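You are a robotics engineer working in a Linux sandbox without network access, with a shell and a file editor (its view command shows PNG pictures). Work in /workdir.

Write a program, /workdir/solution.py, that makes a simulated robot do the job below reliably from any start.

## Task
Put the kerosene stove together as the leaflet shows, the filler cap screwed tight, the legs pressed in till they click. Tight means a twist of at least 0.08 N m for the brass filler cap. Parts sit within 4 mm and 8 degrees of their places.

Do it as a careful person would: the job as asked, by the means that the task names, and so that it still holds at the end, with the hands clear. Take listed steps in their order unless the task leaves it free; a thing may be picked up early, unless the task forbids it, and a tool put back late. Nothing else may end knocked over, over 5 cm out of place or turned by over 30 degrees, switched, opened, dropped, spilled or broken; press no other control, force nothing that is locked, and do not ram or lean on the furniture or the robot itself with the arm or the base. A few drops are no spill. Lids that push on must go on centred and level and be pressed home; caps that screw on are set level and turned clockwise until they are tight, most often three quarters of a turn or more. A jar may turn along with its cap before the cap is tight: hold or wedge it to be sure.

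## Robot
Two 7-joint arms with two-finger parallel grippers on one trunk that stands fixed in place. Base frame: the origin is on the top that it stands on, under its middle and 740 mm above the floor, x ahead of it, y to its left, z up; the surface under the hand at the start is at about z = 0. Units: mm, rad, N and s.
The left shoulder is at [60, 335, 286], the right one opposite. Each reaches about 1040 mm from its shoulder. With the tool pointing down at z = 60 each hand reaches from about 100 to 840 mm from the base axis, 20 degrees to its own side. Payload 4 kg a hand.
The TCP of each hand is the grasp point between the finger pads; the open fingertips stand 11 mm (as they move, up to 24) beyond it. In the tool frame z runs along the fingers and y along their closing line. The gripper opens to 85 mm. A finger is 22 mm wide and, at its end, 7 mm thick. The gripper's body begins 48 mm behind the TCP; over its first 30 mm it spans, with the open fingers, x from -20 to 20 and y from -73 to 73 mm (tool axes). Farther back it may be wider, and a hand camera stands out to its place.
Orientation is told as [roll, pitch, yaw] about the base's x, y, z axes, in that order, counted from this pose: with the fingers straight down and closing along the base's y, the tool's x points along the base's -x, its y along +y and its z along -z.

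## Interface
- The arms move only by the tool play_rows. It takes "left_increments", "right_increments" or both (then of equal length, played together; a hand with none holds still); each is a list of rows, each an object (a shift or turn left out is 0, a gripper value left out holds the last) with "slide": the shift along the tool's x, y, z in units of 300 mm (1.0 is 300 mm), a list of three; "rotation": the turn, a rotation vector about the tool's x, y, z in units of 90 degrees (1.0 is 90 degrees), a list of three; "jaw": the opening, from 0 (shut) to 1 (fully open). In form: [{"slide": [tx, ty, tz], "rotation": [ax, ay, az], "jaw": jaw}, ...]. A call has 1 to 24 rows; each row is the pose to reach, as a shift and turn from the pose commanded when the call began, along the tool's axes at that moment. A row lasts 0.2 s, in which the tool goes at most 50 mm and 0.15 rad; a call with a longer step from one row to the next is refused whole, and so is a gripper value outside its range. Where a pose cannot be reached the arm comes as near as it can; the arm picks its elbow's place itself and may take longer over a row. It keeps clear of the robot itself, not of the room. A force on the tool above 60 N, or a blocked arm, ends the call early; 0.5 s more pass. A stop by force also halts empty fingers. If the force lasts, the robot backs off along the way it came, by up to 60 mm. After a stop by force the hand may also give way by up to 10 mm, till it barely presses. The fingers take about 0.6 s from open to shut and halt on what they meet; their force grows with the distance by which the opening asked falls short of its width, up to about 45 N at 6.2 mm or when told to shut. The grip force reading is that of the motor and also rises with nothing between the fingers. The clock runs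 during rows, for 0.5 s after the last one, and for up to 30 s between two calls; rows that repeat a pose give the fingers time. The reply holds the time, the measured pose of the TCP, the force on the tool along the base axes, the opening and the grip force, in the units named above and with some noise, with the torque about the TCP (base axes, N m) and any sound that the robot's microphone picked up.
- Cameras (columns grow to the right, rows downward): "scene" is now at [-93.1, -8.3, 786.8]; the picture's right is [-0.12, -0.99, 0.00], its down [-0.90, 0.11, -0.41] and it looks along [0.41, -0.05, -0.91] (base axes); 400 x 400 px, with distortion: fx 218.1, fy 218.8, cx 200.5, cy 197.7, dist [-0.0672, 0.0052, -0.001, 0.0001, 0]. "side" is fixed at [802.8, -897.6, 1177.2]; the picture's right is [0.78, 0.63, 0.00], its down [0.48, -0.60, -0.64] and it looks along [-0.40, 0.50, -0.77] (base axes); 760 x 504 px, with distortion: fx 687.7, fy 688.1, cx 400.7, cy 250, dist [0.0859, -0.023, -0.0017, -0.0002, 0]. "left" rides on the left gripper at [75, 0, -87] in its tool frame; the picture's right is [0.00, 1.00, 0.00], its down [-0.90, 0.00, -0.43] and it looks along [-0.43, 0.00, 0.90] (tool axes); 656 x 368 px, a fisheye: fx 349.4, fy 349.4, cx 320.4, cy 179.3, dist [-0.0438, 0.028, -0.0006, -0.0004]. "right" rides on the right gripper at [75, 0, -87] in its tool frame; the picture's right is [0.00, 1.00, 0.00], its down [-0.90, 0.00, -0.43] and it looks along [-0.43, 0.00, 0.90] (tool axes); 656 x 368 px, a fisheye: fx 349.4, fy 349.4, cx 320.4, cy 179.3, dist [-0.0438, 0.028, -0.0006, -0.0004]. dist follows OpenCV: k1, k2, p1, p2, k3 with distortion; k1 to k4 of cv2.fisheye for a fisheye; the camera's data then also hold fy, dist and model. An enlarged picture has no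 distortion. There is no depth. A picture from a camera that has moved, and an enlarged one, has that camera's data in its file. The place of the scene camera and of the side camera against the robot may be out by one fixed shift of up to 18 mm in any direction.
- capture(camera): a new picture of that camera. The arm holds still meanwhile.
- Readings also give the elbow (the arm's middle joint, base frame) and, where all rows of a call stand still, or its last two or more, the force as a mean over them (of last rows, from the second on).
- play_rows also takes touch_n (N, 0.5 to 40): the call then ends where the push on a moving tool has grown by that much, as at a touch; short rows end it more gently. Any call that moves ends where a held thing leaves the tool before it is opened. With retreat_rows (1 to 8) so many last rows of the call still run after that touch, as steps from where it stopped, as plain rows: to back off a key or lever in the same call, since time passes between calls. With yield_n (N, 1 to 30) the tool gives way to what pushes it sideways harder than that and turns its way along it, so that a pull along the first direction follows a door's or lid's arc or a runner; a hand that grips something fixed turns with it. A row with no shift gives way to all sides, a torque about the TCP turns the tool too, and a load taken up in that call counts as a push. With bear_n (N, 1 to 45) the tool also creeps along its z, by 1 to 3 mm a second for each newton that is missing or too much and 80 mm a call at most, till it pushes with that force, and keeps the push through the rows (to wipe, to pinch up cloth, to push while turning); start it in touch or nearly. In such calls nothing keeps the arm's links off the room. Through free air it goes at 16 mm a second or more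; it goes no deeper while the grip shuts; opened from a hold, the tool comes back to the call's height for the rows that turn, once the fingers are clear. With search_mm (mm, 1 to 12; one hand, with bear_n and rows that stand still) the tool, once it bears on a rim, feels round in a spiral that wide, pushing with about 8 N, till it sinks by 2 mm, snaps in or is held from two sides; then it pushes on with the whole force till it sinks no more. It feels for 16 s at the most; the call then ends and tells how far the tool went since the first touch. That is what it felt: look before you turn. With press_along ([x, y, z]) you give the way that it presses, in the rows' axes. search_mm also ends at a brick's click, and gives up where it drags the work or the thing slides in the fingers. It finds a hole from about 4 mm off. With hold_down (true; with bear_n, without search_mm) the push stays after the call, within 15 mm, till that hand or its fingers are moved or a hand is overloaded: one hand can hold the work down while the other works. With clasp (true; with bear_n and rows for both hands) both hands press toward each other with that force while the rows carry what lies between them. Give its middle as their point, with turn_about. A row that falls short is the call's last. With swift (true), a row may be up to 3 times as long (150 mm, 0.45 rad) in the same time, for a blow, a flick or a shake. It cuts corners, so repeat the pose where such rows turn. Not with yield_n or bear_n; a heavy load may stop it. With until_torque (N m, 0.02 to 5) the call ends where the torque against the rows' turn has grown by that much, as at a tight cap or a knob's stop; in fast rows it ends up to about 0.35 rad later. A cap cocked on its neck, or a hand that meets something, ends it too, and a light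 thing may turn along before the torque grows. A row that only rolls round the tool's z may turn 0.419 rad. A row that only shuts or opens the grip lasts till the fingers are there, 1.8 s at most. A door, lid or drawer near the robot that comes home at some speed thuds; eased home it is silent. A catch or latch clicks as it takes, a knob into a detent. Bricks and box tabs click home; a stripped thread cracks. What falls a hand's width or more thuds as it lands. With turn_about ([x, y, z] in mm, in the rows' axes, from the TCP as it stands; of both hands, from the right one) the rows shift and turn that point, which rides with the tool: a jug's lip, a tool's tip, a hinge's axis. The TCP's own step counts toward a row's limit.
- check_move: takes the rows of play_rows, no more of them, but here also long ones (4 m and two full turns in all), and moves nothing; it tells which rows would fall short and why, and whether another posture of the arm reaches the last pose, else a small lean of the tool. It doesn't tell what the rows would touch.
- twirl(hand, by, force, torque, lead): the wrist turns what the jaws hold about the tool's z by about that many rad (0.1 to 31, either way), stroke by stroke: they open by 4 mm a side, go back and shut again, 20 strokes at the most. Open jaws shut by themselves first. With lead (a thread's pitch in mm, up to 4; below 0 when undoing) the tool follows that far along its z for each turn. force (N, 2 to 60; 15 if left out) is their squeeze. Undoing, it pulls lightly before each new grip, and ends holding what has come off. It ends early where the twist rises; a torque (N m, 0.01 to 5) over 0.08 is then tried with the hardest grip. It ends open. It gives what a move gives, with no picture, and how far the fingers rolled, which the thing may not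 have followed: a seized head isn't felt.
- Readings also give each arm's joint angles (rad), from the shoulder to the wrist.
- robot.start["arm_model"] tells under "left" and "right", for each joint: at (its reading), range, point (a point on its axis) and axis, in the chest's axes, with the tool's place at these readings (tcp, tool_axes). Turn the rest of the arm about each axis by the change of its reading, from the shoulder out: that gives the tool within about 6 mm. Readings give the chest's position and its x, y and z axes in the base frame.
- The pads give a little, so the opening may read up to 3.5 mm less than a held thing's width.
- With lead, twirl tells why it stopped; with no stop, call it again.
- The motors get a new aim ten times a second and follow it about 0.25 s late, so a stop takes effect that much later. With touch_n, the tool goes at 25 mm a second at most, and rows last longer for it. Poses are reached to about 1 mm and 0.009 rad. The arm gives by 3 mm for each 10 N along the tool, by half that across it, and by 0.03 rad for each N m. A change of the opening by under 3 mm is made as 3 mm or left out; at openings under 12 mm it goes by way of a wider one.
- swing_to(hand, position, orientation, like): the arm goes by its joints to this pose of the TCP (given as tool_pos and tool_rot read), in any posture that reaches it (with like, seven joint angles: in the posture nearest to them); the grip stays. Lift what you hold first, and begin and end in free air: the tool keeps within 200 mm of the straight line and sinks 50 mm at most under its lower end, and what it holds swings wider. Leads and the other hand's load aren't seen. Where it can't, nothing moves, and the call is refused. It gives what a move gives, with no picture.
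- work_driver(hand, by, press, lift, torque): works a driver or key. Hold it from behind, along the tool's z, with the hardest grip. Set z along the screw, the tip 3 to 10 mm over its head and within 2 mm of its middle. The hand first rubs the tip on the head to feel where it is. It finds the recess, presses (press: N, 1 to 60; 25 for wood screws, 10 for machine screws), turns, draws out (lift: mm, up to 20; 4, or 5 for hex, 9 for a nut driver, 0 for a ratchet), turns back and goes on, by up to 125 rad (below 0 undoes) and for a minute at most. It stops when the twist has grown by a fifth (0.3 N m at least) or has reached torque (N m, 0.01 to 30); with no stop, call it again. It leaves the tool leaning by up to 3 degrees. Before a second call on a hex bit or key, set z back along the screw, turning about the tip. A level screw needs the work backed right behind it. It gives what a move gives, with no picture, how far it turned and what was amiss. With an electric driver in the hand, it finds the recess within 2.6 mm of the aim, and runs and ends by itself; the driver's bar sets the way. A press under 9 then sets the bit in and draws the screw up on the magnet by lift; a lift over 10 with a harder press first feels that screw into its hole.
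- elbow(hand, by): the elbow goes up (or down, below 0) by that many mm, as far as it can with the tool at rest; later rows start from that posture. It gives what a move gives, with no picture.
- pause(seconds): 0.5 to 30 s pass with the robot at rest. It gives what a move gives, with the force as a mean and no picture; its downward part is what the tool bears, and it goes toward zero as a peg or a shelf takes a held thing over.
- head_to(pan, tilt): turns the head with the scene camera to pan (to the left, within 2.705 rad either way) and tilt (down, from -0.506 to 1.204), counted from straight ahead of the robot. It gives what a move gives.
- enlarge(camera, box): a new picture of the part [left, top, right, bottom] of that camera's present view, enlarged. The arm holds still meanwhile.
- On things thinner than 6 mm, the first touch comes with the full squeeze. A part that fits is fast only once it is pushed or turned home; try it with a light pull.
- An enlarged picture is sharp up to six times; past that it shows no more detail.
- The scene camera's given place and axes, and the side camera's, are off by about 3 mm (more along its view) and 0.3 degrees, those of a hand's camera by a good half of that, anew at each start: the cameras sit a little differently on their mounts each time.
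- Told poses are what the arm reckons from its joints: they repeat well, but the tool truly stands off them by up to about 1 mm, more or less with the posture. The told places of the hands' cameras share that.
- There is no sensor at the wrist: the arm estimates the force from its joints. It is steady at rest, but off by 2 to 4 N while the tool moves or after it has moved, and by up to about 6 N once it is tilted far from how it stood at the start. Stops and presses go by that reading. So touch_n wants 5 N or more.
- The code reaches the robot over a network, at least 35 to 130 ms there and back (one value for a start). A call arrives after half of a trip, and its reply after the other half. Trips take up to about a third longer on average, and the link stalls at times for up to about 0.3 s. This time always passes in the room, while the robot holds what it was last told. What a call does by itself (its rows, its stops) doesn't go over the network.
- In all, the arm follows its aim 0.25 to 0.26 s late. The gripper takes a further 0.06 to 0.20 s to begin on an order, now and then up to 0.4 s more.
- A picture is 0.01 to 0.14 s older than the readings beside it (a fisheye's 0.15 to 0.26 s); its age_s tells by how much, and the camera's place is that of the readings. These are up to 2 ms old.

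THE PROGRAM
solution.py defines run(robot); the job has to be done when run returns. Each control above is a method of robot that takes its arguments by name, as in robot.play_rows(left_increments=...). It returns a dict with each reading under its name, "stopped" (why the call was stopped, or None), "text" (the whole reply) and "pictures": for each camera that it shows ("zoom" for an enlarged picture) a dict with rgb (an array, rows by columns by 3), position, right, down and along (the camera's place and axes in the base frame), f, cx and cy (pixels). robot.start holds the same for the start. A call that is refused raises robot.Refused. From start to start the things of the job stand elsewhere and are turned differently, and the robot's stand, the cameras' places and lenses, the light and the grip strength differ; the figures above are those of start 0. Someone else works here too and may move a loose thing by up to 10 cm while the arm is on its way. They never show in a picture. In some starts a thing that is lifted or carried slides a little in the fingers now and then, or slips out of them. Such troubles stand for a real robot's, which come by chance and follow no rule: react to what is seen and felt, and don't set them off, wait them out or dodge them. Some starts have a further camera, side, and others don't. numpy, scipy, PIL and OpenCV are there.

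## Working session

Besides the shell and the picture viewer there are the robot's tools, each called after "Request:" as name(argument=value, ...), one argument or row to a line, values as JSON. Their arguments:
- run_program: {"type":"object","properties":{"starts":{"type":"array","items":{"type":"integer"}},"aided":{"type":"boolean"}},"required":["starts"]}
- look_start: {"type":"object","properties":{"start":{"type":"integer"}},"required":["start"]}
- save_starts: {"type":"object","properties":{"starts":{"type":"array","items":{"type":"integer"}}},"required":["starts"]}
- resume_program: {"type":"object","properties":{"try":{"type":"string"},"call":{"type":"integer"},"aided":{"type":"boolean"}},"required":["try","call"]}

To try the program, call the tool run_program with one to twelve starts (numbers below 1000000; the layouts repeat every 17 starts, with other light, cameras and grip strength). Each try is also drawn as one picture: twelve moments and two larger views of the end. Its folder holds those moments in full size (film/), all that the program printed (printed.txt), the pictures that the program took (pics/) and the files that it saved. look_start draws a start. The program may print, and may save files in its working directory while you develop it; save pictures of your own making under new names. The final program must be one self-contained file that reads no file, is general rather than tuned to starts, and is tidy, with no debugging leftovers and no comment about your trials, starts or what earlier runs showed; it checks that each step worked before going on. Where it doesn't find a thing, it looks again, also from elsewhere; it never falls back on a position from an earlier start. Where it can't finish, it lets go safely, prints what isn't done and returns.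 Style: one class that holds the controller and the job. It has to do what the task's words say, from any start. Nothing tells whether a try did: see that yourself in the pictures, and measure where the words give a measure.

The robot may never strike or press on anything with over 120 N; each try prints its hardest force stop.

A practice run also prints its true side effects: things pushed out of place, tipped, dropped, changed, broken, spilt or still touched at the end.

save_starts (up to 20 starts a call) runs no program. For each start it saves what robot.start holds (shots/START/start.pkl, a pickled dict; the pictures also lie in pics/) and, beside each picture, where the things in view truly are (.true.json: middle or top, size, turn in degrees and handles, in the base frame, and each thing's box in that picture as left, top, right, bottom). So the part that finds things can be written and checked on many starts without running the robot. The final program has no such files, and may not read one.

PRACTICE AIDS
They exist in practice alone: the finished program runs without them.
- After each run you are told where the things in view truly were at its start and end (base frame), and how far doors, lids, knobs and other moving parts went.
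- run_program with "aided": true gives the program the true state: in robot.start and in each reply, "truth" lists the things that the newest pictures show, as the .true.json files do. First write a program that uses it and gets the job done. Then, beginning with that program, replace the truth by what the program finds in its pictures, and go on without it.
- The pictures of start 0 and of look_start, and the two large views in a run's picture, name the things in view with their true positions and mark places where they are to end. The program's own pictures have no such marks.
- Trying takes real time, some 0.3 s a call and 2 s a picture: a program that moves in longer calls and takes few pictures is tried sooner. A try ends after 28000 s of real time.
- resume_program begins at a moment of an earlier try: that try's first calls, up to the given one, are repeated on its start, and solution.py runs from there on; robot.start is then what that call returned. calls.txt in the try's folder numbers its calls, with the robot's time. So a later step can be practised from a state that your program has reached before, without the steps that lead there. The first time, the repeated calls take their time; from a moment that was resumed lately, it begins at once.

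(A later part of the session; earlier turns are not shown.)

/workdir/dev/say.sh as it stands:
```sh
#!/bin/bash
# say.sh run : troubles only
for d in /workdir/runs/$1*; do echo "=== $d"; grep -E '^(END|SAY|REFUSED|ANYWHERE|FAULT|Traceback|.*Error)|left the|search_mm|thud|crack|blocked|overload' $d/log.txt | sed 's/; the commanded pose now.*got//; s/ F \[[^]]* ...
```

```bash
cd /workdir/dev; sed -n 260,520p src/f_parts.py; cat src/d_grips.py
```

```text
        if not hold:
            raise RuntimeError(f"the {part.kind} has slid too far in the fingers")
        return hold.pose

    def insert(self, hand, bases, seat, depth):
        """Lower the held part into a seat that it enters so many mm higher.

        After a miss it aims anew, a little farther or nearer, which is what the camera judges worst.
        """
        part, first, place = self.held[hand], min(depth, 8), inverse(self.tank.pose) @ shifted(seat, depth * Z)
        for farther in (0.0, 0.0, 0.0, 1.4, -1.4, 2.8, -2.8):
            entry = self.tank.pose @ place
            self.travel(hand, self.outlook(hand, entry) @ inverse(part.in_hand))
            expected = part.pose
            entry = shifted(self.aim(hand, bases, entry) @ entry, farther * self.ahead(hand, self.tool(hand)))
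            if not is_at(part, expected, 4.0):
                place = inverse(self.tank.pose) @ shifted(self.seat_as_held(hand, shifted(entry, -depth * Z)), depth * Z)
                continue
            self.hover(hand, shifted(entry, Z * max(8, part.pose[2, 3] - entry[2, 3])))
            self.hover(hand, shifted(entry, 3 * Z), 0.5)
            self.push(hand, -Z * (3 + first + (2 if first == depth else 0)), 1.0, 7)
            if entry[2, 3] - part.pose[2, 3] < first / 2:
                self.feel(hand)
            if entry[2, 3] - part.pose[2, 3] > first / 2:
                for touch in (7, 10):
                    left = part.pose[2, 3] - entry[2, 3] + depth
                    if left > 2:
                        self.push(hand, -Z * (left + 1), 2.5, touch)
                return
            self.line(hand, shifted(self.tool(hand), 16 * Z))
        raise RuntimeError(f"the {part.kind} does not go in")

    def bear(self, hand, force, **options):
        """Press straight down with a force."""
        down = (-Z @ self.tool(hand)[:3, :3]).tolist()
        self.act("play_rows", **{hand + "_increments": [{}] * 10}, bear_n=force, press_along=down, **options)

    def feel(self, hand):
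        """Search for the seat with the held part, which bears on its rim."""
        self.bear(hand, 9, search_mm=3.5)
        self.bear(hand, 2)

    def release(self, hand):
        part, self.held[hand] = self.held[hand], None
        self.set_jaw(hand, part.grip.width + part.grip.spare)
        tips = carried(self.tool(hand), (0, 0, finger_reach(part.grip.width)))
        self.line(hand, shifted(self.tool(hand), Z * (crown(part)[2] + 15 - tips[2])), 10.0)

    def set_down(self, hand, pose):
        """Put the held part down at a pose."""
        part = self.held[hand]
        if np.linalg.norm((part.pose - pose)[:2, 3]) > 5:
            self.travel(hand, shifted(pose, 50 * Z) @ inverse(part.in_hand))
            self.hover(hand, shifted(pose, 50 * Z), 0.7)
        if self.push(hand, -Z * (part.pose[2, 3] - pose[2, 3] + 1.5), 3.0, 7) > 6:
            self.feel(hand)
            if self.push(hand, -Z * (part.pose[2, 3] - pose[2, 3] + 1.5), 3.0, 7) > 6:
                raise RuntimeError(f"the {part.kind} does not go down where it should")
        self.release(hand)
        part.pose = pose

    def let_go(self, hand):
        """Lower the held part till something bears it, and leave it there."""
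        part = self.held[hand]
        for _ in range(6):
            if self.push(hand, -72 * Z, 3.0, 7) > 3:
                break
        self.release(hand)
        self.lose(part)

    def recover(self):
        """Put back what the hands hold, and take them clear of what they were at."""
        for hand in HANDS:
            if self.held[hand]:
                self.attempt(self.set_down, hand, self.held[hand].origin)
            if self.held[hand]:
                self.attempt(self.let_go, hand)
            if self.tool(hand)[2, 3] < 300:
                self.attempt(self.set_jaw, hand, self.opening(hand) + 5)
                self.attempt(self.push, hand, 60 * self.way_out[hand], 10.0, 15)
            self.way_out[hand] = Z

    # ------------------------------------------------------------ the steps

    def bases(self, step):
        return [thing for thing in self.of_kind(step.base) if thing.fitted]

    def seat(self, step):
        bases = self.bases(step)
        return (bases[0] if len(bases) == 1 else self.tank).pose @ step.place

    def sits(self, view, part, seat):
        """Whether a view shows a part on a seat.  If so, its place is noted."""
        stove = self.stove(part)
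        register(view, stove, [*self.standing(part, *stove), Record(model=part.model, pose=seat)])
        seen = Record(model=part.model, pose=seat)
        support = fit([view], seen, self.standing(part), freedom_of([2 * X, 2 * Y, 2 * Z], [0.03 * X, 0.03 * Y]))
        if support < 0.4 or not is_at(seen, seat):
            return False
        part.pose = shifted(seat, (middle(seen) - carried(seat, part.model.centre)) * (1, 1, 0))
        return True

    def confirm(self, hand, part, seat):
        """See that a part sits on a seat: with the hand that put it there, or else from another side."""
        part.pose = seat
        points, outward = self.around(part, 30), np.arctan2(*(middle(part) - middle(self.tank))[1::-1])
        sides = [polar(0.6, outward + angle, 1) for angle in (-1, 1)]
        if not (self.sits(self.view(hand, points), part, seat)
                or self.sits(self.look_from(sides, crown(part), 130, points), part, seat)):
            self.lose(part)
            raise RuntimeError(f"the {part.kind} does not sit in its place")

    def install(self, step):
        """Put a part on the seat of a step.  Gives the part, or None if it was only laid down handier."""
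        seat = self.seat(step)
        for part in self.of_kind(step.kind):
            if part.strayed and is_at(part, seat, 3.5):
                part.pose = seat
                return part
        part, plan, aside = self.choose(step, seat)
        self.take_turn(plan.hand, plan.take.tool, plan.put.tool)
        self.pick(plan.hand, part, plan.grip, plan.take)
        if aside:
            self.set_down(plan.hand, plan.put.pose)
            part.strayed, part.block, part.relaid = False, None, part.relaid + 1
            return None
        self.insert(plan.hand, self.bases(step), plan.put.pose, step.depth - (plan.put.pose - seat)[2, 3])
        self.release(plan.hand)
        self.confirm(plan.hand, part, self.seat(step))
        return part

    def take_hold(self, part, grip, hand, pose):
        """Shut the fingers of a hand on a part that is on the stove."""
        part.pose = pose
        self.take_turn(hand, pose @ grip.tool)
        self.straddle(hand, part, grip)
        self.grasp(hand, part, grip)

    def press(self, leg):
        """Press a leg home, with the fingertips bearing on the shoulder under its pin."""
        holds = [(self.hold(hand, leg, [leg.pose], PRESSING_GRIP, self.joints(hand)), hand) for hand in HANDS]
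        holds = [(hold.cost, hand, hold.pose) for hold, hand in holds if hold]
        if not holds:
            raise RuntimeError("the leg cannot be reached")
        _, hand, pose = min(holds)
        self.take_hold(leg, PRESSING_GRIP, hand, pose)
        for force in (20, 32, 45):
            if not self.snapped:
                self.bear(hand, force)
        if not self.snapped:
            self.line(hand, shifted(self.tool(hand), -10 * Z), 0.5)
        self.bear(hand, 2)
        self.set_jaw(hand, PRESSING_GRIP.width + PRESSING_GRIP.spare)
        self.line(hand, shifted(self.tool(hand), 30 * Z), 10.0)
        if not self.snapped:
            raise RuntimeError("the leg has not clicked")

    def wrench(self, cap):
        """The hand and the pose of the cap from which half a turn can be made, starting clear of the tray."""
        choices = []
        for hand, arm in self.arms.items():
            for yaw in np.array([0, 180, -30, 150, 30, 210]) * DEG:
                pose = frame(cap.pose[:3, 3], self.tank.pose[:3, :3] @ turn(Z, yaw))
                joints, cost = self.posture(hand, pose @ TURNING_GRIP.tool, self.joints(hand))
                if joints is not None and joints[6] * (arm.axes[6] @ arm.tool[:, 2]) < -0.75:
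                    choices.append((cost + 3 * abs(np.sin(yaw)), hand, yaw, pose))
        if not choices:
            raise RuntimeError("the cap cannot be reached")
        return min(choices)[1::2]

    def tighten(self, cap, seat):
        """Screw the cap down by half turns, till the wrist feels it tight."""
        grip = TURNING_GRIP
        hand, pose = self.wrench(cap)
        self.take_hold(cap, grip, hand, pose)
        start = self.tool(hand)
        for stroke in range(8):
            if stroke >= 4:
                self.act("twirl", hand=hand, by=0.5, force=40, torque=0.1, lead=3.0)
                if "torque" in (self.now["stopped"] or ""):
                    break
                self.grasp(hand, cap, grip)
            self.roll(hand, np.pi + 0.08, 0.3, 3.0)
            self.set_jaw(hand, grip.width + grip.spare)
            height = self.tool(hand)[2, 3]
            self.line(hand, shifted(self.tool(hand), 32 * Z))
            self.roll(hand, -np.pi, 0.4)
            self.reach(hand, shifted(start, Z * (height + 32 - start[2, 3])), 0.7)
            self.push(hand, Z * (max(height, start[2, 3] - 6) - self.tool(hand)[2, 3]), 4.0, 9)
            self.grasp(hand, cap, grip)
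        else:
            raise RuntimeError("the cap does not get tight")
        self.line(hand, shifted(self.tool(hand), 70 * Z), 15.0)
        cap.pose = shifted(seat, -6 * Z)
        self.shift_stove(self.view(hand, self.around(self.tank, 0)), [self.tank], 6)
        self.confirm(hand, cap, self.tank.pose @ frame(NECK - 12 * Z))

    def work(self, step):
        """Do what is left of a step."""
        for sought in list(self.lost):
            if {step.kind, step.base, "tank"} & {member.kind for member in sought.members}:
                self.retrieve(sought)
                self.lost = [other for other in self.lost if other is not sought]
        for hand in sorted(set(HANDS) - self.calibrated):
            self.calibrate(hand)
        if not step.part:
            step.part = self.install(step)
            if not step.part:
                return
            step.part.fitted, step.part.strayed, step.part.doubted, step.part.block = True, False, False, None
        if step.kind == "cap":
            self.tighten(step.part, self.seat(step))
        if step.kind == "leg" and not self.snapped:
            self.press(step.part)
        step.done, self.snapped = True, False

    def inspect(self):
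        """Look at the finished stove from two sides for parts that have been pushed off their seats."""
        open_to_view = [step for step in self.steps if step.kind in ("spreader", "wide tube", "ring", "rest")]
        points = np.vstack([self.around(step.part, 10) for step in open_to_view])
        target = np.append(middle(self.tank)[:2], points[:, 2].max())
        for angle in (0.5, 0.5 + np.pi, 2.0):
            view = self.look_from([polar(0.5, angle, 1)], target, 170, points)
            open_to_view = [step for step in open_to_view if not self.sits(view, step.part, step.part.pose)]
            if not open_to_view:
                return
        for step in open_to_view:
            self.lose(step.part)

    def assemble(self):
        """Do the steps in their order, each again where it went wrong."""
        while left := [step for step in self.steps if not step.done]:
            step = left[0]
            step.tries += 1
            if step.tries > 12:
                raise RuntimeError(f"giving up on the {step.kind}")
            if not self.attempt(self.work, step):
                self.recover()
            elif all(step.done for step in self.steps):
                self.attempt(self.inspect)

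    def run(self):
        self.attempt(self.survey) and self.attempt(self.assemble)
        self.recover()
        for hand in HANDS:
            self.attempt(self.take_turn, hand)
        left = [step.kind for step in self.steps if not step.done]
        print("Not done: " + ", ".join(left) if left else "The stove is together.")


def run(robot):
    StoveBuilder(robot).run()


# ---------------------------------------------------------------- grips

LEANS = (0, 15, 30, 45, 60, 70, 80, 90)
BEYOND = (105, 120, 135, 150, 165, 180)


def both_ways(leans):
    return sorted({side * lean * DEG for lean in leans for side in (1, -1)})


def pinch(at, width, spare, yaw=0.0, leans=LEANS, past=7.0, rise=5.0, cost=0.0):
    """Grips on a point of a part that is so wide there, with the fingertips reaching past it.

    spare is by how much the fingers open beyond that width to come and go.  As they lean,
    their hold rises along the part.
    """
    return [Record(tool=tool_pose(np.array(at) + rise * abs(np.sin(lean)) * Z, yaw, lean)
                   @ frame((0, 0, past - finger_reach(width))), width=width, spare=spare, cost=cost)
            for lean in both_ways(leans)]


def nip(at, width, spare, bite, yaw=0.0, leans=(70, 80, 90), cost=1.0):
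    """Grips on a slim part that lies on its side: a corner of the fingers reaches bite past its axis."""
    grips = []
    for lean in both_ways(leans):
        sine, cosine = abs(np.sin(lean)), np.cos(lean) + 1e-9
        corner = (bite * np.sign(lean), 0, (min(bite * sine / cosine, 22 * sine) - bite * cosine / sine) / 2)
        tool = tool_pose(at + turn(Z, yaw) @ corner, yaw, lean) @ frame((11 * np.sign(lean), 0, -finger_reach(width)))
        grips.append(Record(tool=tool, width=width, spare=spare, cost=cost + 2 * cosine))
    return grips


def endwise(length, bite):
    """A grip on the two ends of a slim part that lies on its side."""
    tool = frame(length / 2 * Z, turn(X, np.pi / 2)) @ frame((0, 0, bite - finger_reach(length)))
    return [Record(tool=tool, width=length, spare=10, cost=4.0)]


GRIPS = {
    "cap": pinch((0, 0, 12), 26.8, 12) + pinch((0, 0, 7), 26.8, 12, leans=(45, 90) + BEYOND, past=3, rise=0, cost=1),
    "wick": (pinch((0, 0, 50), 7.8, 9) + nip((0, 0, 52), 7.8, 9, 2.9) + nip((0, 0, 29), 7.8, 9, 2.9)
             + pinch((0, 0, 29), 7.8, 9, leans=LEANS[4:], past=5, rise=0, cost=1) + endwise(58, 2.9)),
    "narrow tube": pinch((0, 0, 62), 48.2, 14) + pinch((0, 22.3, 75), 6, 9, leans=LEANS[:3], cost=3),
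    "spreader": pinch((0, 0, 18), 16, 12) + pinch((0, 0, 10), 50, 12, leans=LEANS + BEYOND, rise=0, cost=2),
    "wide tube": [grip for side in (1, -1) for grip in pinch((0, 44.3 * side, 84.5), 5.5, 8, leans=LEANS[:2])
                  + pinch((0, 43.3 * side, 80), 7.5, 12, leans=LEANS[2:5], rise=0, cost=1)],
    "leg": pinch((0, 0, 91), 13, 9) + [grip for z in (105, 75, 45) for grip in nip((0, 0, z), 13, 9, 5.8, leans=LEANS[3:])],
    "ring": [grip for angle in np.array([0, 30, 60, 90]) * DEG for side in (-90, 90)
             for grip in pinch(polar(71.4, angle, 8.2), 41.2, 12, angle + side * DEG, LEANS[:4])],
    "rest": [grip for yaw in (0, np.pi) for grip in pinch((-3, 0, 20), 8.9, 10, yaw)
             + pinch((0, 0, 14), 8.9, 10, yaw, LEANS[3:] + BEYOND, past=2, rise=0, cost=2)
             + nip((-10.5, 0, 26.5), 43, 10, 3.5, yaw + np.pi / 2, LEANS[3:], cost=2)
             + nip((-10.5, 0, 26.5), 43, 10, 9, yaw + np.pi / 2, LEANS[2:], cost=2)],
}
TURNING_GRIP = pinch((0, 0, 13), 26.8, 10, leans=(0,))[0]
PRESSING_GRIP = pinch((0, 0, 134.5), 7.6, 12, leans=(0,))[0]
```

Request:
run_program(
  starts=[4,6,9,11,12,13],
  aided=true,
)

```text
start 4: the program ran to its end; ended at 785 s after 420 calls; force stops 0; side effects: none; picture: runs/024_start4/film.png
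truly, at the start (base frame, mm): stiff wick middle [219.0, 353.0, 33.0], turned -76.0 degrees; stiff wick middle [257.0, 363.0, 33.0], turned -76.0 degrees; stiff wick middle [228.0, 314.0, 33.0], turned -76.0 degrees; stiff wick middle [267.0, 324.0, 33.0], turned -76.0 degrees; stiff wick middle [238.0, 276.0, 33.0], turned -76.0 degrees; stiff wick middle [277.0, 285.0, 33.0], turned -76.0 degrees; narrow flame tube middle [325.0, 407.0, 40.0], turned 103.0 degrees; brass flame spreader middle [462.0, 555.0, 13.0], turned 23.0 degrees; wide flame tube middle [460.0, 395.0, 44.0], turned 53.0 degrees; stove top ring middle [377.0, -136.0, 8.0], turned -90.0 degrees; iron pot rest middle [135.0, -15.0, 15.0], turned -173.0 degrees; iron pot rest middle [54.0, -217.0, 15.0], turned 32.0 degrees; iron pot rest middle [165.0, -246.0, 15.0], turned 132.0 degrees; brass filler cap middle [239.0, 463.0, 9.0], turned -159.0 degrees; stove leg middle [252.0, -95.0, 74.0], turned -103.0 degrees; stove leg middle [242.0, -139.0, 74.0], turned -103.0 degrees
truly, at the end (base frame, mm): stiff wick middle [261.0, 82.0, 79.0], turned -15.0 degrees; stiff wick middle [291.0, 65.0, 79.0], turned -15.0 degrees; stiff wick middle [291.0, 133.0, 79.0], turned -90.0 degrees; stiff wick middle [320.0, 116.0, 79.0], turned -91.0 degrees; stiff wick middle [261.0, 115.0, 79.0], turned -88.0 degrees; stiff wick middle [275.0, 284.0, 33.0], turned -78.0 degrees; narrow flame tube middle [325.0, 407.0, 40.0], turned 103.0 degrees; brass flame spreader middle [462.0, 555.0, 13.0], turned 23.0 degrees; wide flame tube middle [460.0, 395.0, 44.0], turned 53.0 degrees; stove top ring middle [377.0, -136.0, 8.0], turned -90.0 degrees; iron pot rest middle [135.0, -15.0, 15.0], turned -173.0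 degrees; iron pot rest middle [54.0, -217.0, 15.0], turned 32.0 degrees; iron pot rest middle [165.0, -246.0, 15.0], turned 132.0 degrees; brass filler cap middle [205.0, 99.0, 59.0], turned 85.0 degrees; stove leg middle [252.0, -95.0, 74.0], turned -103.0 degrees; stove leg middle [242.0, -139.0, 74.0], turned -103.0 degrees
the cap is not where it was
the wick is not where it was
the wick is not where it was
the wick is not where it was
no wick can be reached
no wick can be reached
no wick can be reached
no wick can be reached
no wick can be reached
no wick can be reached
no wick can be reached
no wick can be reached
no wick can be reached
no wick can be reached
no wick can be reached
no wick can be reached
giving up on the wick
Not done: wick, narrow tube, spreader, wide tube, leg, leg, leg, ring, rest, rest, rest

start 6: the program ran to its end; ended at 1107 s after 666 calls; force stops 0; side effects: none; picture: runs/024_start6/film.png
truly, at the start (base frame, mm): stiff wick middle [164.0, 323.0, 33.0], turned -125.0 degrees; stiff wick middle [196.0, 300.0, 33.0], turned -125.0 degrees; stiff wick middle [141.0, 291.0, 33.0], turned -125.0 degrees; stiff wick middle [173.0, 268.0, 33.0], turned -125.0 degrees; stiff wick middle [118.0, 258.0, 33.0], turned -125.0 degrees; stiff wick middle [150.0, 235.0, 33.0], turned -125.0 degrees; narrow flame tube middle [384.0, 289.0, 40.0], turned -144.0 degrees; brass flame spreader middle [41.0, 431.0, 13.0], turned -43.0 degrees; wide flame tube middle [363.0, 406.0, 44.0], turned 55.0 degrees; stove top ring middle [341.0, -101.0, 8.0], turned -90.0 degrees; iron pot rest middle [177.0, -323.0, 15.0], turned 141.0 degrees; iron pot rest middle [29.0, -106.0, 15.0], turned -41.0 degrees; iron pot rest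 middle [121.0, -211.0, 15.0], turned -66.0 degrees; brass filler cap middle [138.0, 520.0, 9.0], turned -96.0 degrees; stove leg middle [146.0, 23.0, 74.0], turned -119.0 degrees; stove leg middle [124.0, -17.0, 74.0], turned -119.0 degrees
truly, at the end (base frame, mm): stiff wick middle [286.0, 118.0, 79.0], turned -64.0 degrees; stiff wick middle [226.0, 152.0, 79.0], turned -133.0 degrees; stiff wick middle [256.0, 101.0, 79.0], turned -58.0 degrees; stiff wick middle [256.0, 168.0, 79.0], turned -135.0 degrees; stiff wick middle [227.0, 118.0, 79.0], turned -102.0 degrees; stiff wick middle [285.0, 151.0, 79.0], turned -136.0 degrees; narrow flame tube middle [256.0, 134.0, 119.0], turned 165.0 degrees; brass flame spreader middle [256.0, 135.0, 165.0], turned 167.0 degrees; wide flame tube middle [256.0, 135.0, 123.0], turned -4.0 degrees; stove top ring middle [256.0, 134.0, 184.0], turned 30.0 degrees; iron pot rest middle [287.0, 81.0, 197.0], turned -60.0 degrees; iron pot rest middle [287.0, 187.0, 197.0], turned 60.0 degrees; iron pot rest middle [196.0, 134.0, 197.0], turned -180.0 degrees; brass filler cap middle [170.0, 134.0, 59.0], turned -168.0 degrees; stove leg middle [331.0, 134.0, 120.0], turned -149.0 degrees; stove leg middle [218.0, 199.0, 120.0], turned -30.0 degrees
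The stove is together.

start 9: the program ran to its end; ended at 1215 s after 744 calls; force stops 0; side effects: none; picture: runs/024_start9/film.png
truly, at the start (base frame, mm): stiff wick middle [280.0, 306.0, 33.0], turned -110.0 degrees; stiff wick middle [317.0, 292.0, 33.0], turned -110.0 degrees; stiff wick middle [266.0, 269.0, 33.0], turned -110.0 degrees; stiff wick middle [303.0, 255.0, 33.0], turned -110.0 degrees; stiff wick middle [252.0, 231.0, 33.0], turned -110.0 degrees; stiff wick middle [289.0, 217.0, 33.0], turned -110.0 degrees; narrow flame tube middle [318.0, 422.0, 40.0], turned 163.0 degrees; brass flame spreader middle [451.0, 390.0, 13.0], turned 71.0 degrees; wide flame tube middle [533.0, 204.0, 44.0], turned -140.0 degrees; stove top ring middle [377.0, -207.0, 8.0], turned -90.0 degrees; iron pot rest middle [155.0, -222.0, 15.0], turned 145.0 degrees; iron pot rest middle [145.0, -86.0, 15.0], turned 112.0 degrees; iron pot rest middle [228.0, -440.0, 15.0], turned -134.0 degrees; brass filler cap middle [140.0, 359.0, 9.0], turned -18.0 degrees; stove leg middle [235.0, -143.0, 74.0], turned -89.0 degrees; stove leg middle [235.0, -188.0, 74.0], turned -89.0 degrees
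truly, at the end (base frame, mm): stiff wick middle [319.0, 11.0, 79.0], turned -135.0 degrees; stiff wick middle [290.0, -6.0, 79.0], turned -120.0 degrees; stiff wick middle [261.0, 11.0, 79.0], turned -120.0 degrees; stiff wick middle [260.0, 45.0, 79.0], turned -120.0 degrees; stiff wick middle [290.0, 62.0, 79.0], turned -120.0 degrees; stiff wick middle [319.0, 45.0, 79.0], turned -121.0 degrees; narrow flame tube middle [290.0, 27.0, 119.0], turned 88.0 degrees; brass flame spreader middle [290.0, 28.0, 165.0], turned 9.0 degrees; wide flame tube middle [290.0, 27.0, 123.0], turned -168.0 degrees; stove top ring middle [290.0, 28.0, 184.0], turned -90.0 degrees; iron pot rest middle [229.0, 29.0, 197.0], turned 180.0 degrees; iron pot rest middle [320.0, 80.0, 197.0], turned 60.0 degrees; iron pot rest middle [320.0, -25.0, 197.0], turned -60.0 degrees; brass filler cap middle [204.0, 28.0, 59.0], turned -28.0 degrees; stove leg middle [365.0, 28.0, 120.0], turned 30.0 degrees; stove leg middle [252.0, 93.0, 120.0], turned 75.0 degrees
the spreader slipped out of the left hand
The stove is together.

start 11: the program ran to its end; ended at 1047 s after 677 calls; force stops 0; side effects: none; picture: runs/024_start11/film.png
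truly, at the start (base frame, mm): stiff wick middle [175.0, 166.0, 33.0], turned -110.0 degrees; stiff wick middle [213.0, 152.0, 33.0], turned -110.0 degrees; stiff wick middle [162.0, 128.0, 33.0], turned -110.0 degrees; stiff wick middle [199.0, 114.0, 33.0], turned -110.0 degrees; stiff wick middle [148.0, 91.0, 33.0], turned -110.0 degrees; stiff wick middle [185.0, 77.0, 33.0], turned -110.0 degrees; narrow flame tube middle [275.0, 352.0, 40.0], turned 173.0 degrees; brass flame spreader middle [427.0, 380.0, 13.0], turned 133.0 degrees; wide flame tube middle [462.0, 259.0, 44.0], turned -60.0 degrees; stove top ring middle [412.0, -242.0, 8.0], turned -90.0 degrees; iron pot rest middle [323.0, -394.0, 15.0], turned -34.0 degrees; iron pot rest middle [266.0, -432.0, 15.0], turned -47.0 degrees; iron pot rest middle [285.0, -327.0, 15.0], turned -45.0 degrees; brass filler cap middle [357.0, 322.0, 9.0], turned 160.0 degrees; stove leg middle [230.0, -167.0, 74.0], turned -94.0 degrees; stove leg middle [227.0, -211.0, 74.0], turned -94.0 degrees
truly, at the end (base frame, mm): stiff wick middle [357.0, -27.0, 79.0], turned -135.0 degrees; stiff wick middle [297.0, 7.0, 79.0], turned -134.0 degrees; stiff wick middle [327.0, -44.0, 79.0], turned -135.0 degrees; stiff wick middle [327.0, 24.0, 79.0], turned -134.0 degrees; stiff wick middle [297.0, -28.0, 79.0], turned -135.0 degrees; stiff wick middle [356.0, 7.0, 79.0], turned -135.0 degrees; narrow flame tube middle [327.0, -10.0, 119.0], turned 170.0 degrees; brass flame spreader middle [326.0, -10.0, 165.0], turned 73.0 degrees; wide flame tube middle [327.0, -11.0, 123.0], turned -90.0 degrees; stove top ring middle [327.0, -10.0, 184.0], turned -90.0 degrees; iron pot rest middle [266.0, -10.0, 197.0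], turned -180.0 degrees; iron pot rest middle [358.0, -63.0, 197.0], turned -60.0 degrees; iron pot rest middle [357.0, 42.0, 197.0], turned 61.0 degrees; brass filler cap middle [241.0, -10.0, 59.0], turned 88.0 degrees; stove leg middle [401.0, -10.0, 120.0], turned -31.0 degrees; stove leg middle [289.0, 55.0, 120.0], turned 75.0 degrees
the narrow tube slipped out of the right hand
the ring is not where it was
The stove is together.

start 12: the program ran to its end; ended at 1085 s after 635 calls; force stops 0; side effects: none; picture: runs/024_start12/film.png
truly, at the start (base frame, mm): stiff wick middle [218.0, 325.0, 33.0], turned -113.0 degrees; stiff wick middle [255.0, 310.0, 33.0], turned -113.0 degrees; stiff wick middle [202.0, 288.0, 33.0], turned -113.0 degrees; stiff wick middle [239.0, 273.0, 33.0], turned -113.0 degrees; stiff wick middle [187.0, 251.0, 33.0], turned -113.0 degrees; stiff wick middle [224.0, 236.0, 33.0], turned -113.0 degrees; narrow flame tube middle [379.0, 237.0, 40.0], turned -128.0 degrees; brass flame spreader middle [326.0, 412.0, 13.0], turned 163.0 degrees; wide flame tube middle [485.0, 334.0, 44.0], turned 131.0 degrees; stove top ring middle [377.0, -207.0, 8.0], turned -90.0 degrees; iron pot rest middle [276.0, -324.0, 15.0], turned -46.0 degrees; iron pot rest middle [237.0, -348.0, 15.0], turned -107.0 degrees; iron pot rest middle [263.0, -411.0, 15.0], turned 42.0 degrees; brass filler cap middle [286.0, 473.0, 9.0], turned 8.0 degrees; stove leg middle [252.0, -163.0, 74.0], turned -127.0 degrees; stove leg middle [225.0, -199.0, 74.0], turned -127.0 degrees
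truly, at the end (base frame, mm): stiff wick middle [321.0, 12.0, 79.0], turned -135.0 degrees; stiff wick middle [291.0, -5.0, 79.0], turned -135.0 degrees; stiff wick middle [262.0, 12.0, 79.0], turned -135.0 degrees; stiff wick middle [262.0, 46.0, 79.0], turned -120.0 degrees; stiff wick middle [292.0, 63.0, 79.0], turned -136.0 degrees; stiff wick middle [321.0, 45.0, 79.0], turned -136.0 degrees; narrow flame tube middle [291.0, 29.0, 119.0], turned -129.0 degrees; brass flame spreader middle [291.0, 28.0, 165.0], turned 87.0 degrees; wide flame tube middle [292.0, 28.0, 123.0], turned 117.0 degrees; stove top ring middle [291.0, 28.0, 184.0], turned -90.0 degrees; iron pot rest middle [321.0, 80.0, 197.0], turned 60.0 degrees; iron pot rest middle [231.0, 28.0, 197.0], turned 180.0 degrees; iron pot rest middle [263.0, -411.0, 15.0], turned 42.0 degrees; brass filler cap middle [205.0, 29.0, 59.0], turned -93.0 degrees; stove leg middle [366.0, 28.0, 120.0], turned 149.0 degrees; stove leg middle [254.0, 94.0, 120.0], turned 74.0 degrees
no rest can be reached
no rest can be reached
no rest can be reached
no rest can be reached
no rest can be reached
no rest can be reached
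no rest can be reached
no rest can be reached
no rest can be reached
no rest can be reached
no rest can be reached
no rest can be reached
giving up on the rest
Not done: rest

start 13: the program ran to its end; ended at 1066 s after 619 calls; force stops 0; side effects: none; picture: runs/024_start13/film.png
truly, at the start (base frame, mm): stiff wick middle [133.0, 267.0, 33.0], turned -64.0 degrees; stiff wick middle [169.0, 285.0, 33.0], turned -64.0 degrees; stiff wick middle [151.0, 231.0, 33.0], turned -64.0 degrees; stiff wick middle [187.0, 249.0, 33.0], turned -64.0 degrees; stiff wick middle [168.0, 195.0, 33.0], turned -64.0 degrees; stiff wick middle [204.0, 213.0, 33.0], turned -64.0 degrees; narrow flame tube middle [499.0, 313.0, 40.0], turned -49.0 degrees; brass flame spreader middle [522.0, 219.0, 13.0], turned -72.0 degrees; wide flame tube middle [338.0, 381.0, 44.0], turned 57.0 degrees; stove top ring middle [412.0, -171.0, 8.0], turned -90.0 degrees; iron pot rest middle [115.0, -169.0, 15.0], turned 91.0 degrees; iron pot rest middle [406.0, -421.0, 15.0], turned 88.0 degrees; iron pot rest middle [152.0, -238.0, 15.0], turned 169.0 degrees; brass filler cap middle [240.0, 301.0, 9.0], turned -55.0 degrees; stove leg middle [185.0, -42.0, 74.0], turned -91.0 degrees; stove leg middle [184.0, -87.0, 74.0], turned -91.0 degrees
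truly, at the end (base frame, mm): stiff wick middle [355.0, 46.0, 79.0], turned -43.0 degrees; stiff wick middle [327.0, 30.0, 79.0], turned 15.0 degrees; stiff wick middle [297.0, 46.0, 79.0], turned -90.0 degrees; stiff wick middle [297.0, 80.0, 79.0], turned -75.0 degrees; stiff wick middle [326.0, 98.0, 79.0], turned -90.0 degrees; stiff wick middle [355.0, 81.0, 79.0], turned -90.0 degrees; narrow flame tube middle [326.0, 64.0, 119.0], turned -94.0 degrees; brass flame spreader middle [325.0, 64.0, 165.0], turned -106.0 degrees; wide flame tube middle [326.0, 64.0, 123.0], turned 0.0 degrees; stove top ring middle [326.0, 63.0, 184.0], turned -89.0 degrees; iron pot rest middle [356.0, 116.0, 197.0], turned 61.0 degrees; iron pot rest middle [357.0, 11.0, 197.0], turned -59.0 degrees; iron pot rest middle [266.0, 62.0, 197.0], turned -179.0 degrees; brass filler cap middle [240.0, 63.0, 59.0], turned -67.0 degrees; stove leg middle [401.0, 63.0, 120.0], turned -150.0 degrees; stove leg middle [289.0, 128.0, 120.0], turned 74.0 degrees
the rest slipped out of the left hand
The stove is together.
```

```bash
cd /workdir/dev; ./say.sh 024; cat off.py pl.py t_dbg.py t_a.py
```

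```text
=== /workdir/runs/024_start11
  #327 491.9 swing r [308.9, 286.5, 223.2] [0.009, 0.265, -1.947] w 0.0  [1.189, 0.726, -0.002, 1.096, 0.009, 1.054, 0.0] heard: thud | stopped (right hand): the held thing left the tool; the commanded pose is now the me
SAY the narrow tube slipped out of the right hand
SAY the ring is not where it was
  #665 1013.4 play_ r [364.1, -73.6, 221.6] [0.023, -0.258, 2.087] w 8.7 {'bear_n': 9, 'press_along': [0.2541802294448886, -0.0077371724285980464, 0.9671259210269125], 'search_mm': 3.5}  the right tool went since the fir
SAY The stove is together.
END cpu 127.449587463 clock 1047.0
=== /workdir/runs/024_start12
ANYWHERE rest [102, 103, 104, 105] merit 0.13 [ 270.77 -317.21   29.62] axis [-0.7   0.3  -0.64] 7.0s
ANYWHERE rest [112, 113, 114, 115] merit 0.23 [300.97 -80.86  13.04] axis [ 0.94  0.08 -0.34] 7.4s
SAY no rest can be reached
SAY no rest can be reached
SAY no rest can be reached
SAY no rest can be reached
SAY no rest can be reached
SAY no rest can be reached
SAY no rest can be reached
SAY no rest can be reached
SAY no rest can be reached
SAY no rest can be reached
SAY no rest can be reached
SAY no rest can be reached
SAY giving up on the rest
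SAY Not done: rest
END cpu 159.4747747 clock 1085.3
=== /workdir/runs/024_start13
  #527 896.8 play_ l [357.8, 121.3, 219.7] [-0.012, -0.012, 1.038] w 8.8 {'bear_n': 9, 'press_along': [0.011999712002073592, 0.0069994388436373026, 0.9999035027280089], 'search_mm': 3.5}  the left tool went since the fir
  #545 925.2 play_ l [149.4, -238.7, 74.0] [0.002, -0.258, 2.953] w 0.0 {'touch_n': 20}  stopped in row 4 (left hand): the held thing left the tool; the commanded pose is now the measured one
SAY the rest slipped out of the left hand
  #580 994.5 play_ r [257.9, 60.4, 221.0] [-0.051, 0.0, -3.129] w 8.8 {'bear_n': 9, 'press_along': [-0.0029999955000020247, 0.036991391949292796, 0.9993110811697494], 'search_mm': 3.5}  the right tool went since the firs
SAY The stove is together.
END cpu 147.12740368 clock 1066.0
=== /workdir/runs/024_start4
SAY the cap is not where it was
SAY the wick is not where it was
SAY the wick is not where it was
SAY the wick is not where it was
ANYWHERE wick [80, 81, 82, 83] merit 0.40 [325.11 392.05  29.25] axis [-0.41 -0.08  0.91] 3.8s
SAY no wick can be reached
SAY no wick can be reached
SAY no wick can be reached
SAY no wick can be reached
SAY no wick can be reached
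SAY no wick can be reached
SAY no wick can be reached
SAY no wick can be reached
SAY no wick can be reached
SAY no wick can be reached
SAY no wick can be reached
SAY no wick can be reached
SAY giving up on the wick
SAY Not done: wick, narrow tube, spreader, wide tube, leg, leg, leg, ring, rest, rest, rest
END cpu 190.812209282 clock 785.0
=== /workdir/runs/024_start6
  #654 1080.1 play_ l [276.0, 74.9, 216.9] [-0.004, -0.531, 0.533] w 42.7 {'bear_n': 9, 'press_along': [0.501213004673798, 0.001730646729480867, 0.8653222109756348], 'search_mm': 3.5}  the left tool went since the first 
SAY The stove is together.
END cpu 183.847152786 clock 1106.6
=== /workdir/runs/024_start9
REFUSED swing_to {'hand': 'left', 'position': [181.15526880223177, 26.939845675180806, 162.91854758558384], 'orientation': [0.0007752886854532788, 0.78753830900986, 0.002951452211686442], 'like': [0.7235912619851071, 0.6
  #394 613.3 swing l [316.1, 53.6, 209.4] [0.0, -0.003, 0.794] w 0.0  [0.848, 0.272, 0.031, 1.876, -0.007, 0.993, 1.534] stopped (left hand): the held thing left the tool; the commanded pose is now the measured one
SAY the spreader slipped out of the left hand
ANYWHERE spreader [83, 84, 85, 86] merit 0.57 [341.73 -24.56  71.76] axis [ 0.55 -0.41  0.73] 10.6s
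ANYWHERE rest [124, 125, 126, 127] merit 0.16 [ 345.21 -672.7     6.24] axis [-0.49  0.8   0.35] 6.8s
SAY The stove is together.
END cpu 198.502684253 clock 1215.0
"""offline: load a checkpoint with the readings of the last view"""
import sys,pickle,glob,time,re
sys.path.insert(0,'/workdir/dev')
from stove import *
import stove
np.set_printoptions(precision=2,suppress=True,linewidth=200)
class Un(pickle.Unpickler):
    def persistent_load(s,k): return MODELS[k]
def load(run,call):
    d=sorted(glob.glob('/workdir/runs/%s*'%run))[0]
    b=StoveBuilder.__new__(StoveBuilder); vars(b).update(Un(open(d+'/ck%04d.pkl'%call,'rb')).load())
    b.dir=d; b.pillars={h:arm_things(a,np.zeros(7))[:2] for h,a in b.arms.items()}; b.bounds=elbow_room(b.table)
    for t in b.things: t.relaid=getattr(t,"relaid",0)
    if not hasattr(b,'now'): b.now=pickle.load(open(d+'/v%03d.pkl'%b.n,'rb'))['now']
    return b
def view(b,n):
    v=Record(**pickle.load(open(b.dir+'/v%03d.pkl'%n,'rb'))); v.rgb=cv2.imdecode(v.png,1); v.cache={}
    old=b.now; b.now=v.now; v.robot=[MAST,*b.body(HANDS[v.hand=='left']),*[b.body(v.hand)[k] for k in (0,1,4)]]; b.now=old
    return v
def overlay(v,thing,others=(),scale=2,col=(255,255,0),img=None):
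    if img is None: img=cv2.resize(np.clip((v.rgb/255.)**0.6*255,0,255).astype(np.uint8)[...,::-1],None,fx=scale,fy=scale,interpolation=cv2.INTER_CUBIC)
    pts,_=visible_outline(v,thing,list(others),4)
    for u in project(v,carried(thing.pose,pts)): cv2.circle(img,(int(round((u[0]+.5)*scale-.5)),int(round((u[1]+.5)*scale-.5))),1,col,-1)
    return img
def truth(v,name,near):
    return min((t for t in v.now['truth'] if name in t['name']),key=lambda t:np.linalg.norm(np.array(t['centre'])-near))
"""replan every checkpoint of a run offline"""
from off import *
import glob
for run in sys.argv[1:]:
    d=glob.glob('/workdir/runs/%s'%run)[0]; seen=set()
    for l in open(d+'/log.txt'):
        m=re.match(r'CHECKPOINT (\d+) step (\d+) .* try 1 ',l)
        if not m: continue
        b=load(run,int(m[1])); step=b.steps[int(m[2])]; b.shunned=[]
        t=time.process_time()
        try:
            part,p,aside=b.choose(step,b.seat(step))
            print(run,step.kind,middle(part).round(),p.hand,'%.1f'%p.cost,'aside' if aside else '',p.put.pose[:3,3].round() if aside else '',round(angle_between(p.take.tool[:3,2],-Z)/DEG),round(angle_between(p.put.tool[:3,2],-Z)/DEG),'%.1fs'%(time.process_time()-t))
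        except RuntimeError as e: print(run,step.kind,e)


import pickle, time, traceback, base64, zlib
np.set_printoptions(precision=2,suppress=True,linewidth=200)
LOG=open('log.txt','w')
def log(*a): print(*a,file=LOG,flush=True)
_print=print
def print(*a,**k):
    _print(*a,**k)
    if not k: log('SAY',*a)
def P(T): return '%s %s'%(T[:3,3].round(2),(Rotation.from_matrix(T[:3,:3]).as_rotvec()/DEG).round(2))
KIND={id(m):k for k,m in MODELS.items()}
_search=search; QUIET=[0]
def search(sought,*a,**k):
    QUIET[0]+=1; r=_search(sought,*a,**k); QUIET[0]-=1
    if r and r[0].merit>0.05: log('search',sought.kind,'ZOOM' if a[0][0].fisheye is None else '',[(round(float(t.merit),2),round(float(t.support),2),round(float(t.shown),2),carried(t.pose,t.model.centre).round().tolist()) for t in r[:3]])
    return r
def draw(views,thing,others):
    for v in views:
        if not hasattr(v,'shown'): v.shown=v.rgb.copy()
        pts,_=visible_outline(v,thing,others,7)
        for u in project(v,carried(thing.pose,pts)): cv2.circle(v.shown,(int(round(u[0])),int(round(u[1]))),1,(255,0,0) if 'green' in thing.model.colours else (0,255,255),-1)
        cv2.imwrite('o%03d.jpg'%v.n,v.shown[...,::-1])
_anywhere=search_anywhere
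def search_anywhere(model,views,known,*a,**k):
    t=time.process_time(); QUIET[0]+=1; r=_anywhere(model,views,known,*a,**k); QUIET[0]-=1
    log('ANYWHERE',KIND.get(id(model)),[v.n for v in views],'merit %.2f'%r.merit,middle(r),'axis',r.pose[:3,2],'%.1fs'%(time.process_time()-t)); draw(views,r,known)
    return r
_fit=fit
def fit(views,thing,others,freedom):
    a=thing.pose; s=_fit(views,thing,others,freedom)
    if not QUIET[0]:
        c=thing.model.centre*(1,1,0) if id(thing.model) in KIND else thing.model.centre
        log('  fit',KIND.get(id(thing.model)),[v.n for v in views],'s=%.2f'%s,'at',carried(thing.pose,c),'moved',carried(thing.pose,c)-carried(a,c),(Rotation.from_matrix(thing.pose[:3,:3]@a[:3,:3].T).as_rotvec()/DEG).round(2))
        draw(views,thing,others)
    return s
class Dbg(StoveBuilder):
    n=0; calls=0
    def act(self,control,**a):
        before=self.now
        try: return super().act(control,**a)
        finally:
            r=self.now; self.calls+=r is not before
            if r is before: log('REFUSED',control,a if control=='swing_to' else '')
            h=a.get('hand') or next((h for h in HANDS if h+'_increments' in a),None) or (control=='pause' and next((h for h in HANDS if self.held[h]),None))
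            if h:
                extra=[l for l in r['text'].split('\n') if not l.startswith(('clock','left_','right_','chest','head','left joints','right joints','truth'))]
                log('  #%d %.1f %s %s'%(self.calls,r['clock'],control[:5],h[0]),r[h+'_tool_pos'],r[h+'_tool_rot'],'F',r[h+'_ft_force'],'w',r[h+'_gripper_width'],{k:v for k,v in a.items() if k not in('hand','position','orientation','like','seconds',h+'_increments')} or '',r[h+'_joint angles'] if control=='swing_to' else '',' | '.join(extra))
    def view(self,hand,points=None):
        v=super().view(hand,points); self.n+=1; self.calls+=1; v.n=self.n
        slim=lambda ts:[(t.kind,t.pose) for t in ts]
        d={k:x for k,x in vars(v).items() if k not in('cache','robot','rgb')}
        d.update(hand=hand,now={k:x for k,x in self.now.items() if k not in('pictures','text')},things=slim(self.things),png=cv2.imencode('.png',v.rgb)[1],table=self.table)
        pickle.dump(d,open('v%03d.pkl'%self.n,'wb')); log('  view',self.n,hand,'zoom %.1f'%(v.f/349.4))
        return v
    def truth(self,hand,part):
        if 'truth' not in self.robot.start: return
        r=self.robot.capture(camera=hand); self.calls+=1
        ts=sorted(r.get('truth',[]),key=lambda t:np.linalg.norm(np.array(t['centre'])-middle(part)))
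        log('TRUTH',[(t['name'],t['centre'],t['yaw'],t['tilt']) for t in ts[:1]],'mine',middle(part))
    def confirm(self,hand,part,seat):
        log('RELEASED',part.kind,P(part.pose))
        try: super().confirm(hand,part,seat)
        finally: self.truth(hand,part)
    def work(self,step):
        self.checkpoint('step %d %s try %d'%([s is step for s in self.steps].index(True),step.kind,step.tries))
        super().work(step)
    def survey(self):
        if not self.things: super().survey()
        log('FOUND',[(t.kind,t.pose[:3,3].round().tolist()) for t in self.things],'LOST',[s.kind for s in self.lost])
    def plan(self,part,*a):
        t=time.process_time(); p=super().plan(part,*a)
        log('PLAN',part.kind,middle(part),len(a[0]),p and (p.hand,round(p.cost,1),[g is p.grip for g in GRIPS[part.kind]].index(True),'tilts',round(angle_between(p.take.tool[:3,2],-Z)/DEG),round(angle_between(p.put.tool[:3,2],-Z)/DEG)),'%.1fs'%(time.process_time()-t)); return p
    def checkpoint(self,name):
        class Pk(pickle.Pickler):
            def persistent_id(s,o): return KIND.get(id(o))
        d={k:x for k,x in vars(self).items() if k not in('robot','now')}; d['now']={k:x for k,x in self.now.items() if k not in('pictures','text')}
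        d['lenses']={h:{**l,'rgb':np.zeros((368,656,0),np.uint8)} for h,l in self.lenses.items()}
        with open('ck%04d.pkl'%self.calls,'wb') as f: Pk(f).dump(d)
        log('CHECKPOINT',self.calls,name,'clock',self.now['clock'])
def builder(robot,cls=Dbg):
    if 'STATE' not in globals(): return cls(robot)
    import io
    class Un(pickle.Unpickler):
        def persistent_load(s,k): return MODELS[k]
    b=cls.__new__(cls); vars(b).update(Un(io.BytesIO(zlib.decompress(base64.b64decode(STATE)))).load()); b.robot=robot; b.now=robot.start
    return b
def run(robot):
    b=builder(robot)
    try: b.run()
    except Exception: log(traceback.format_exc())
    log('END cpu',time.process_time(),'clock',b.now['clock'])
```

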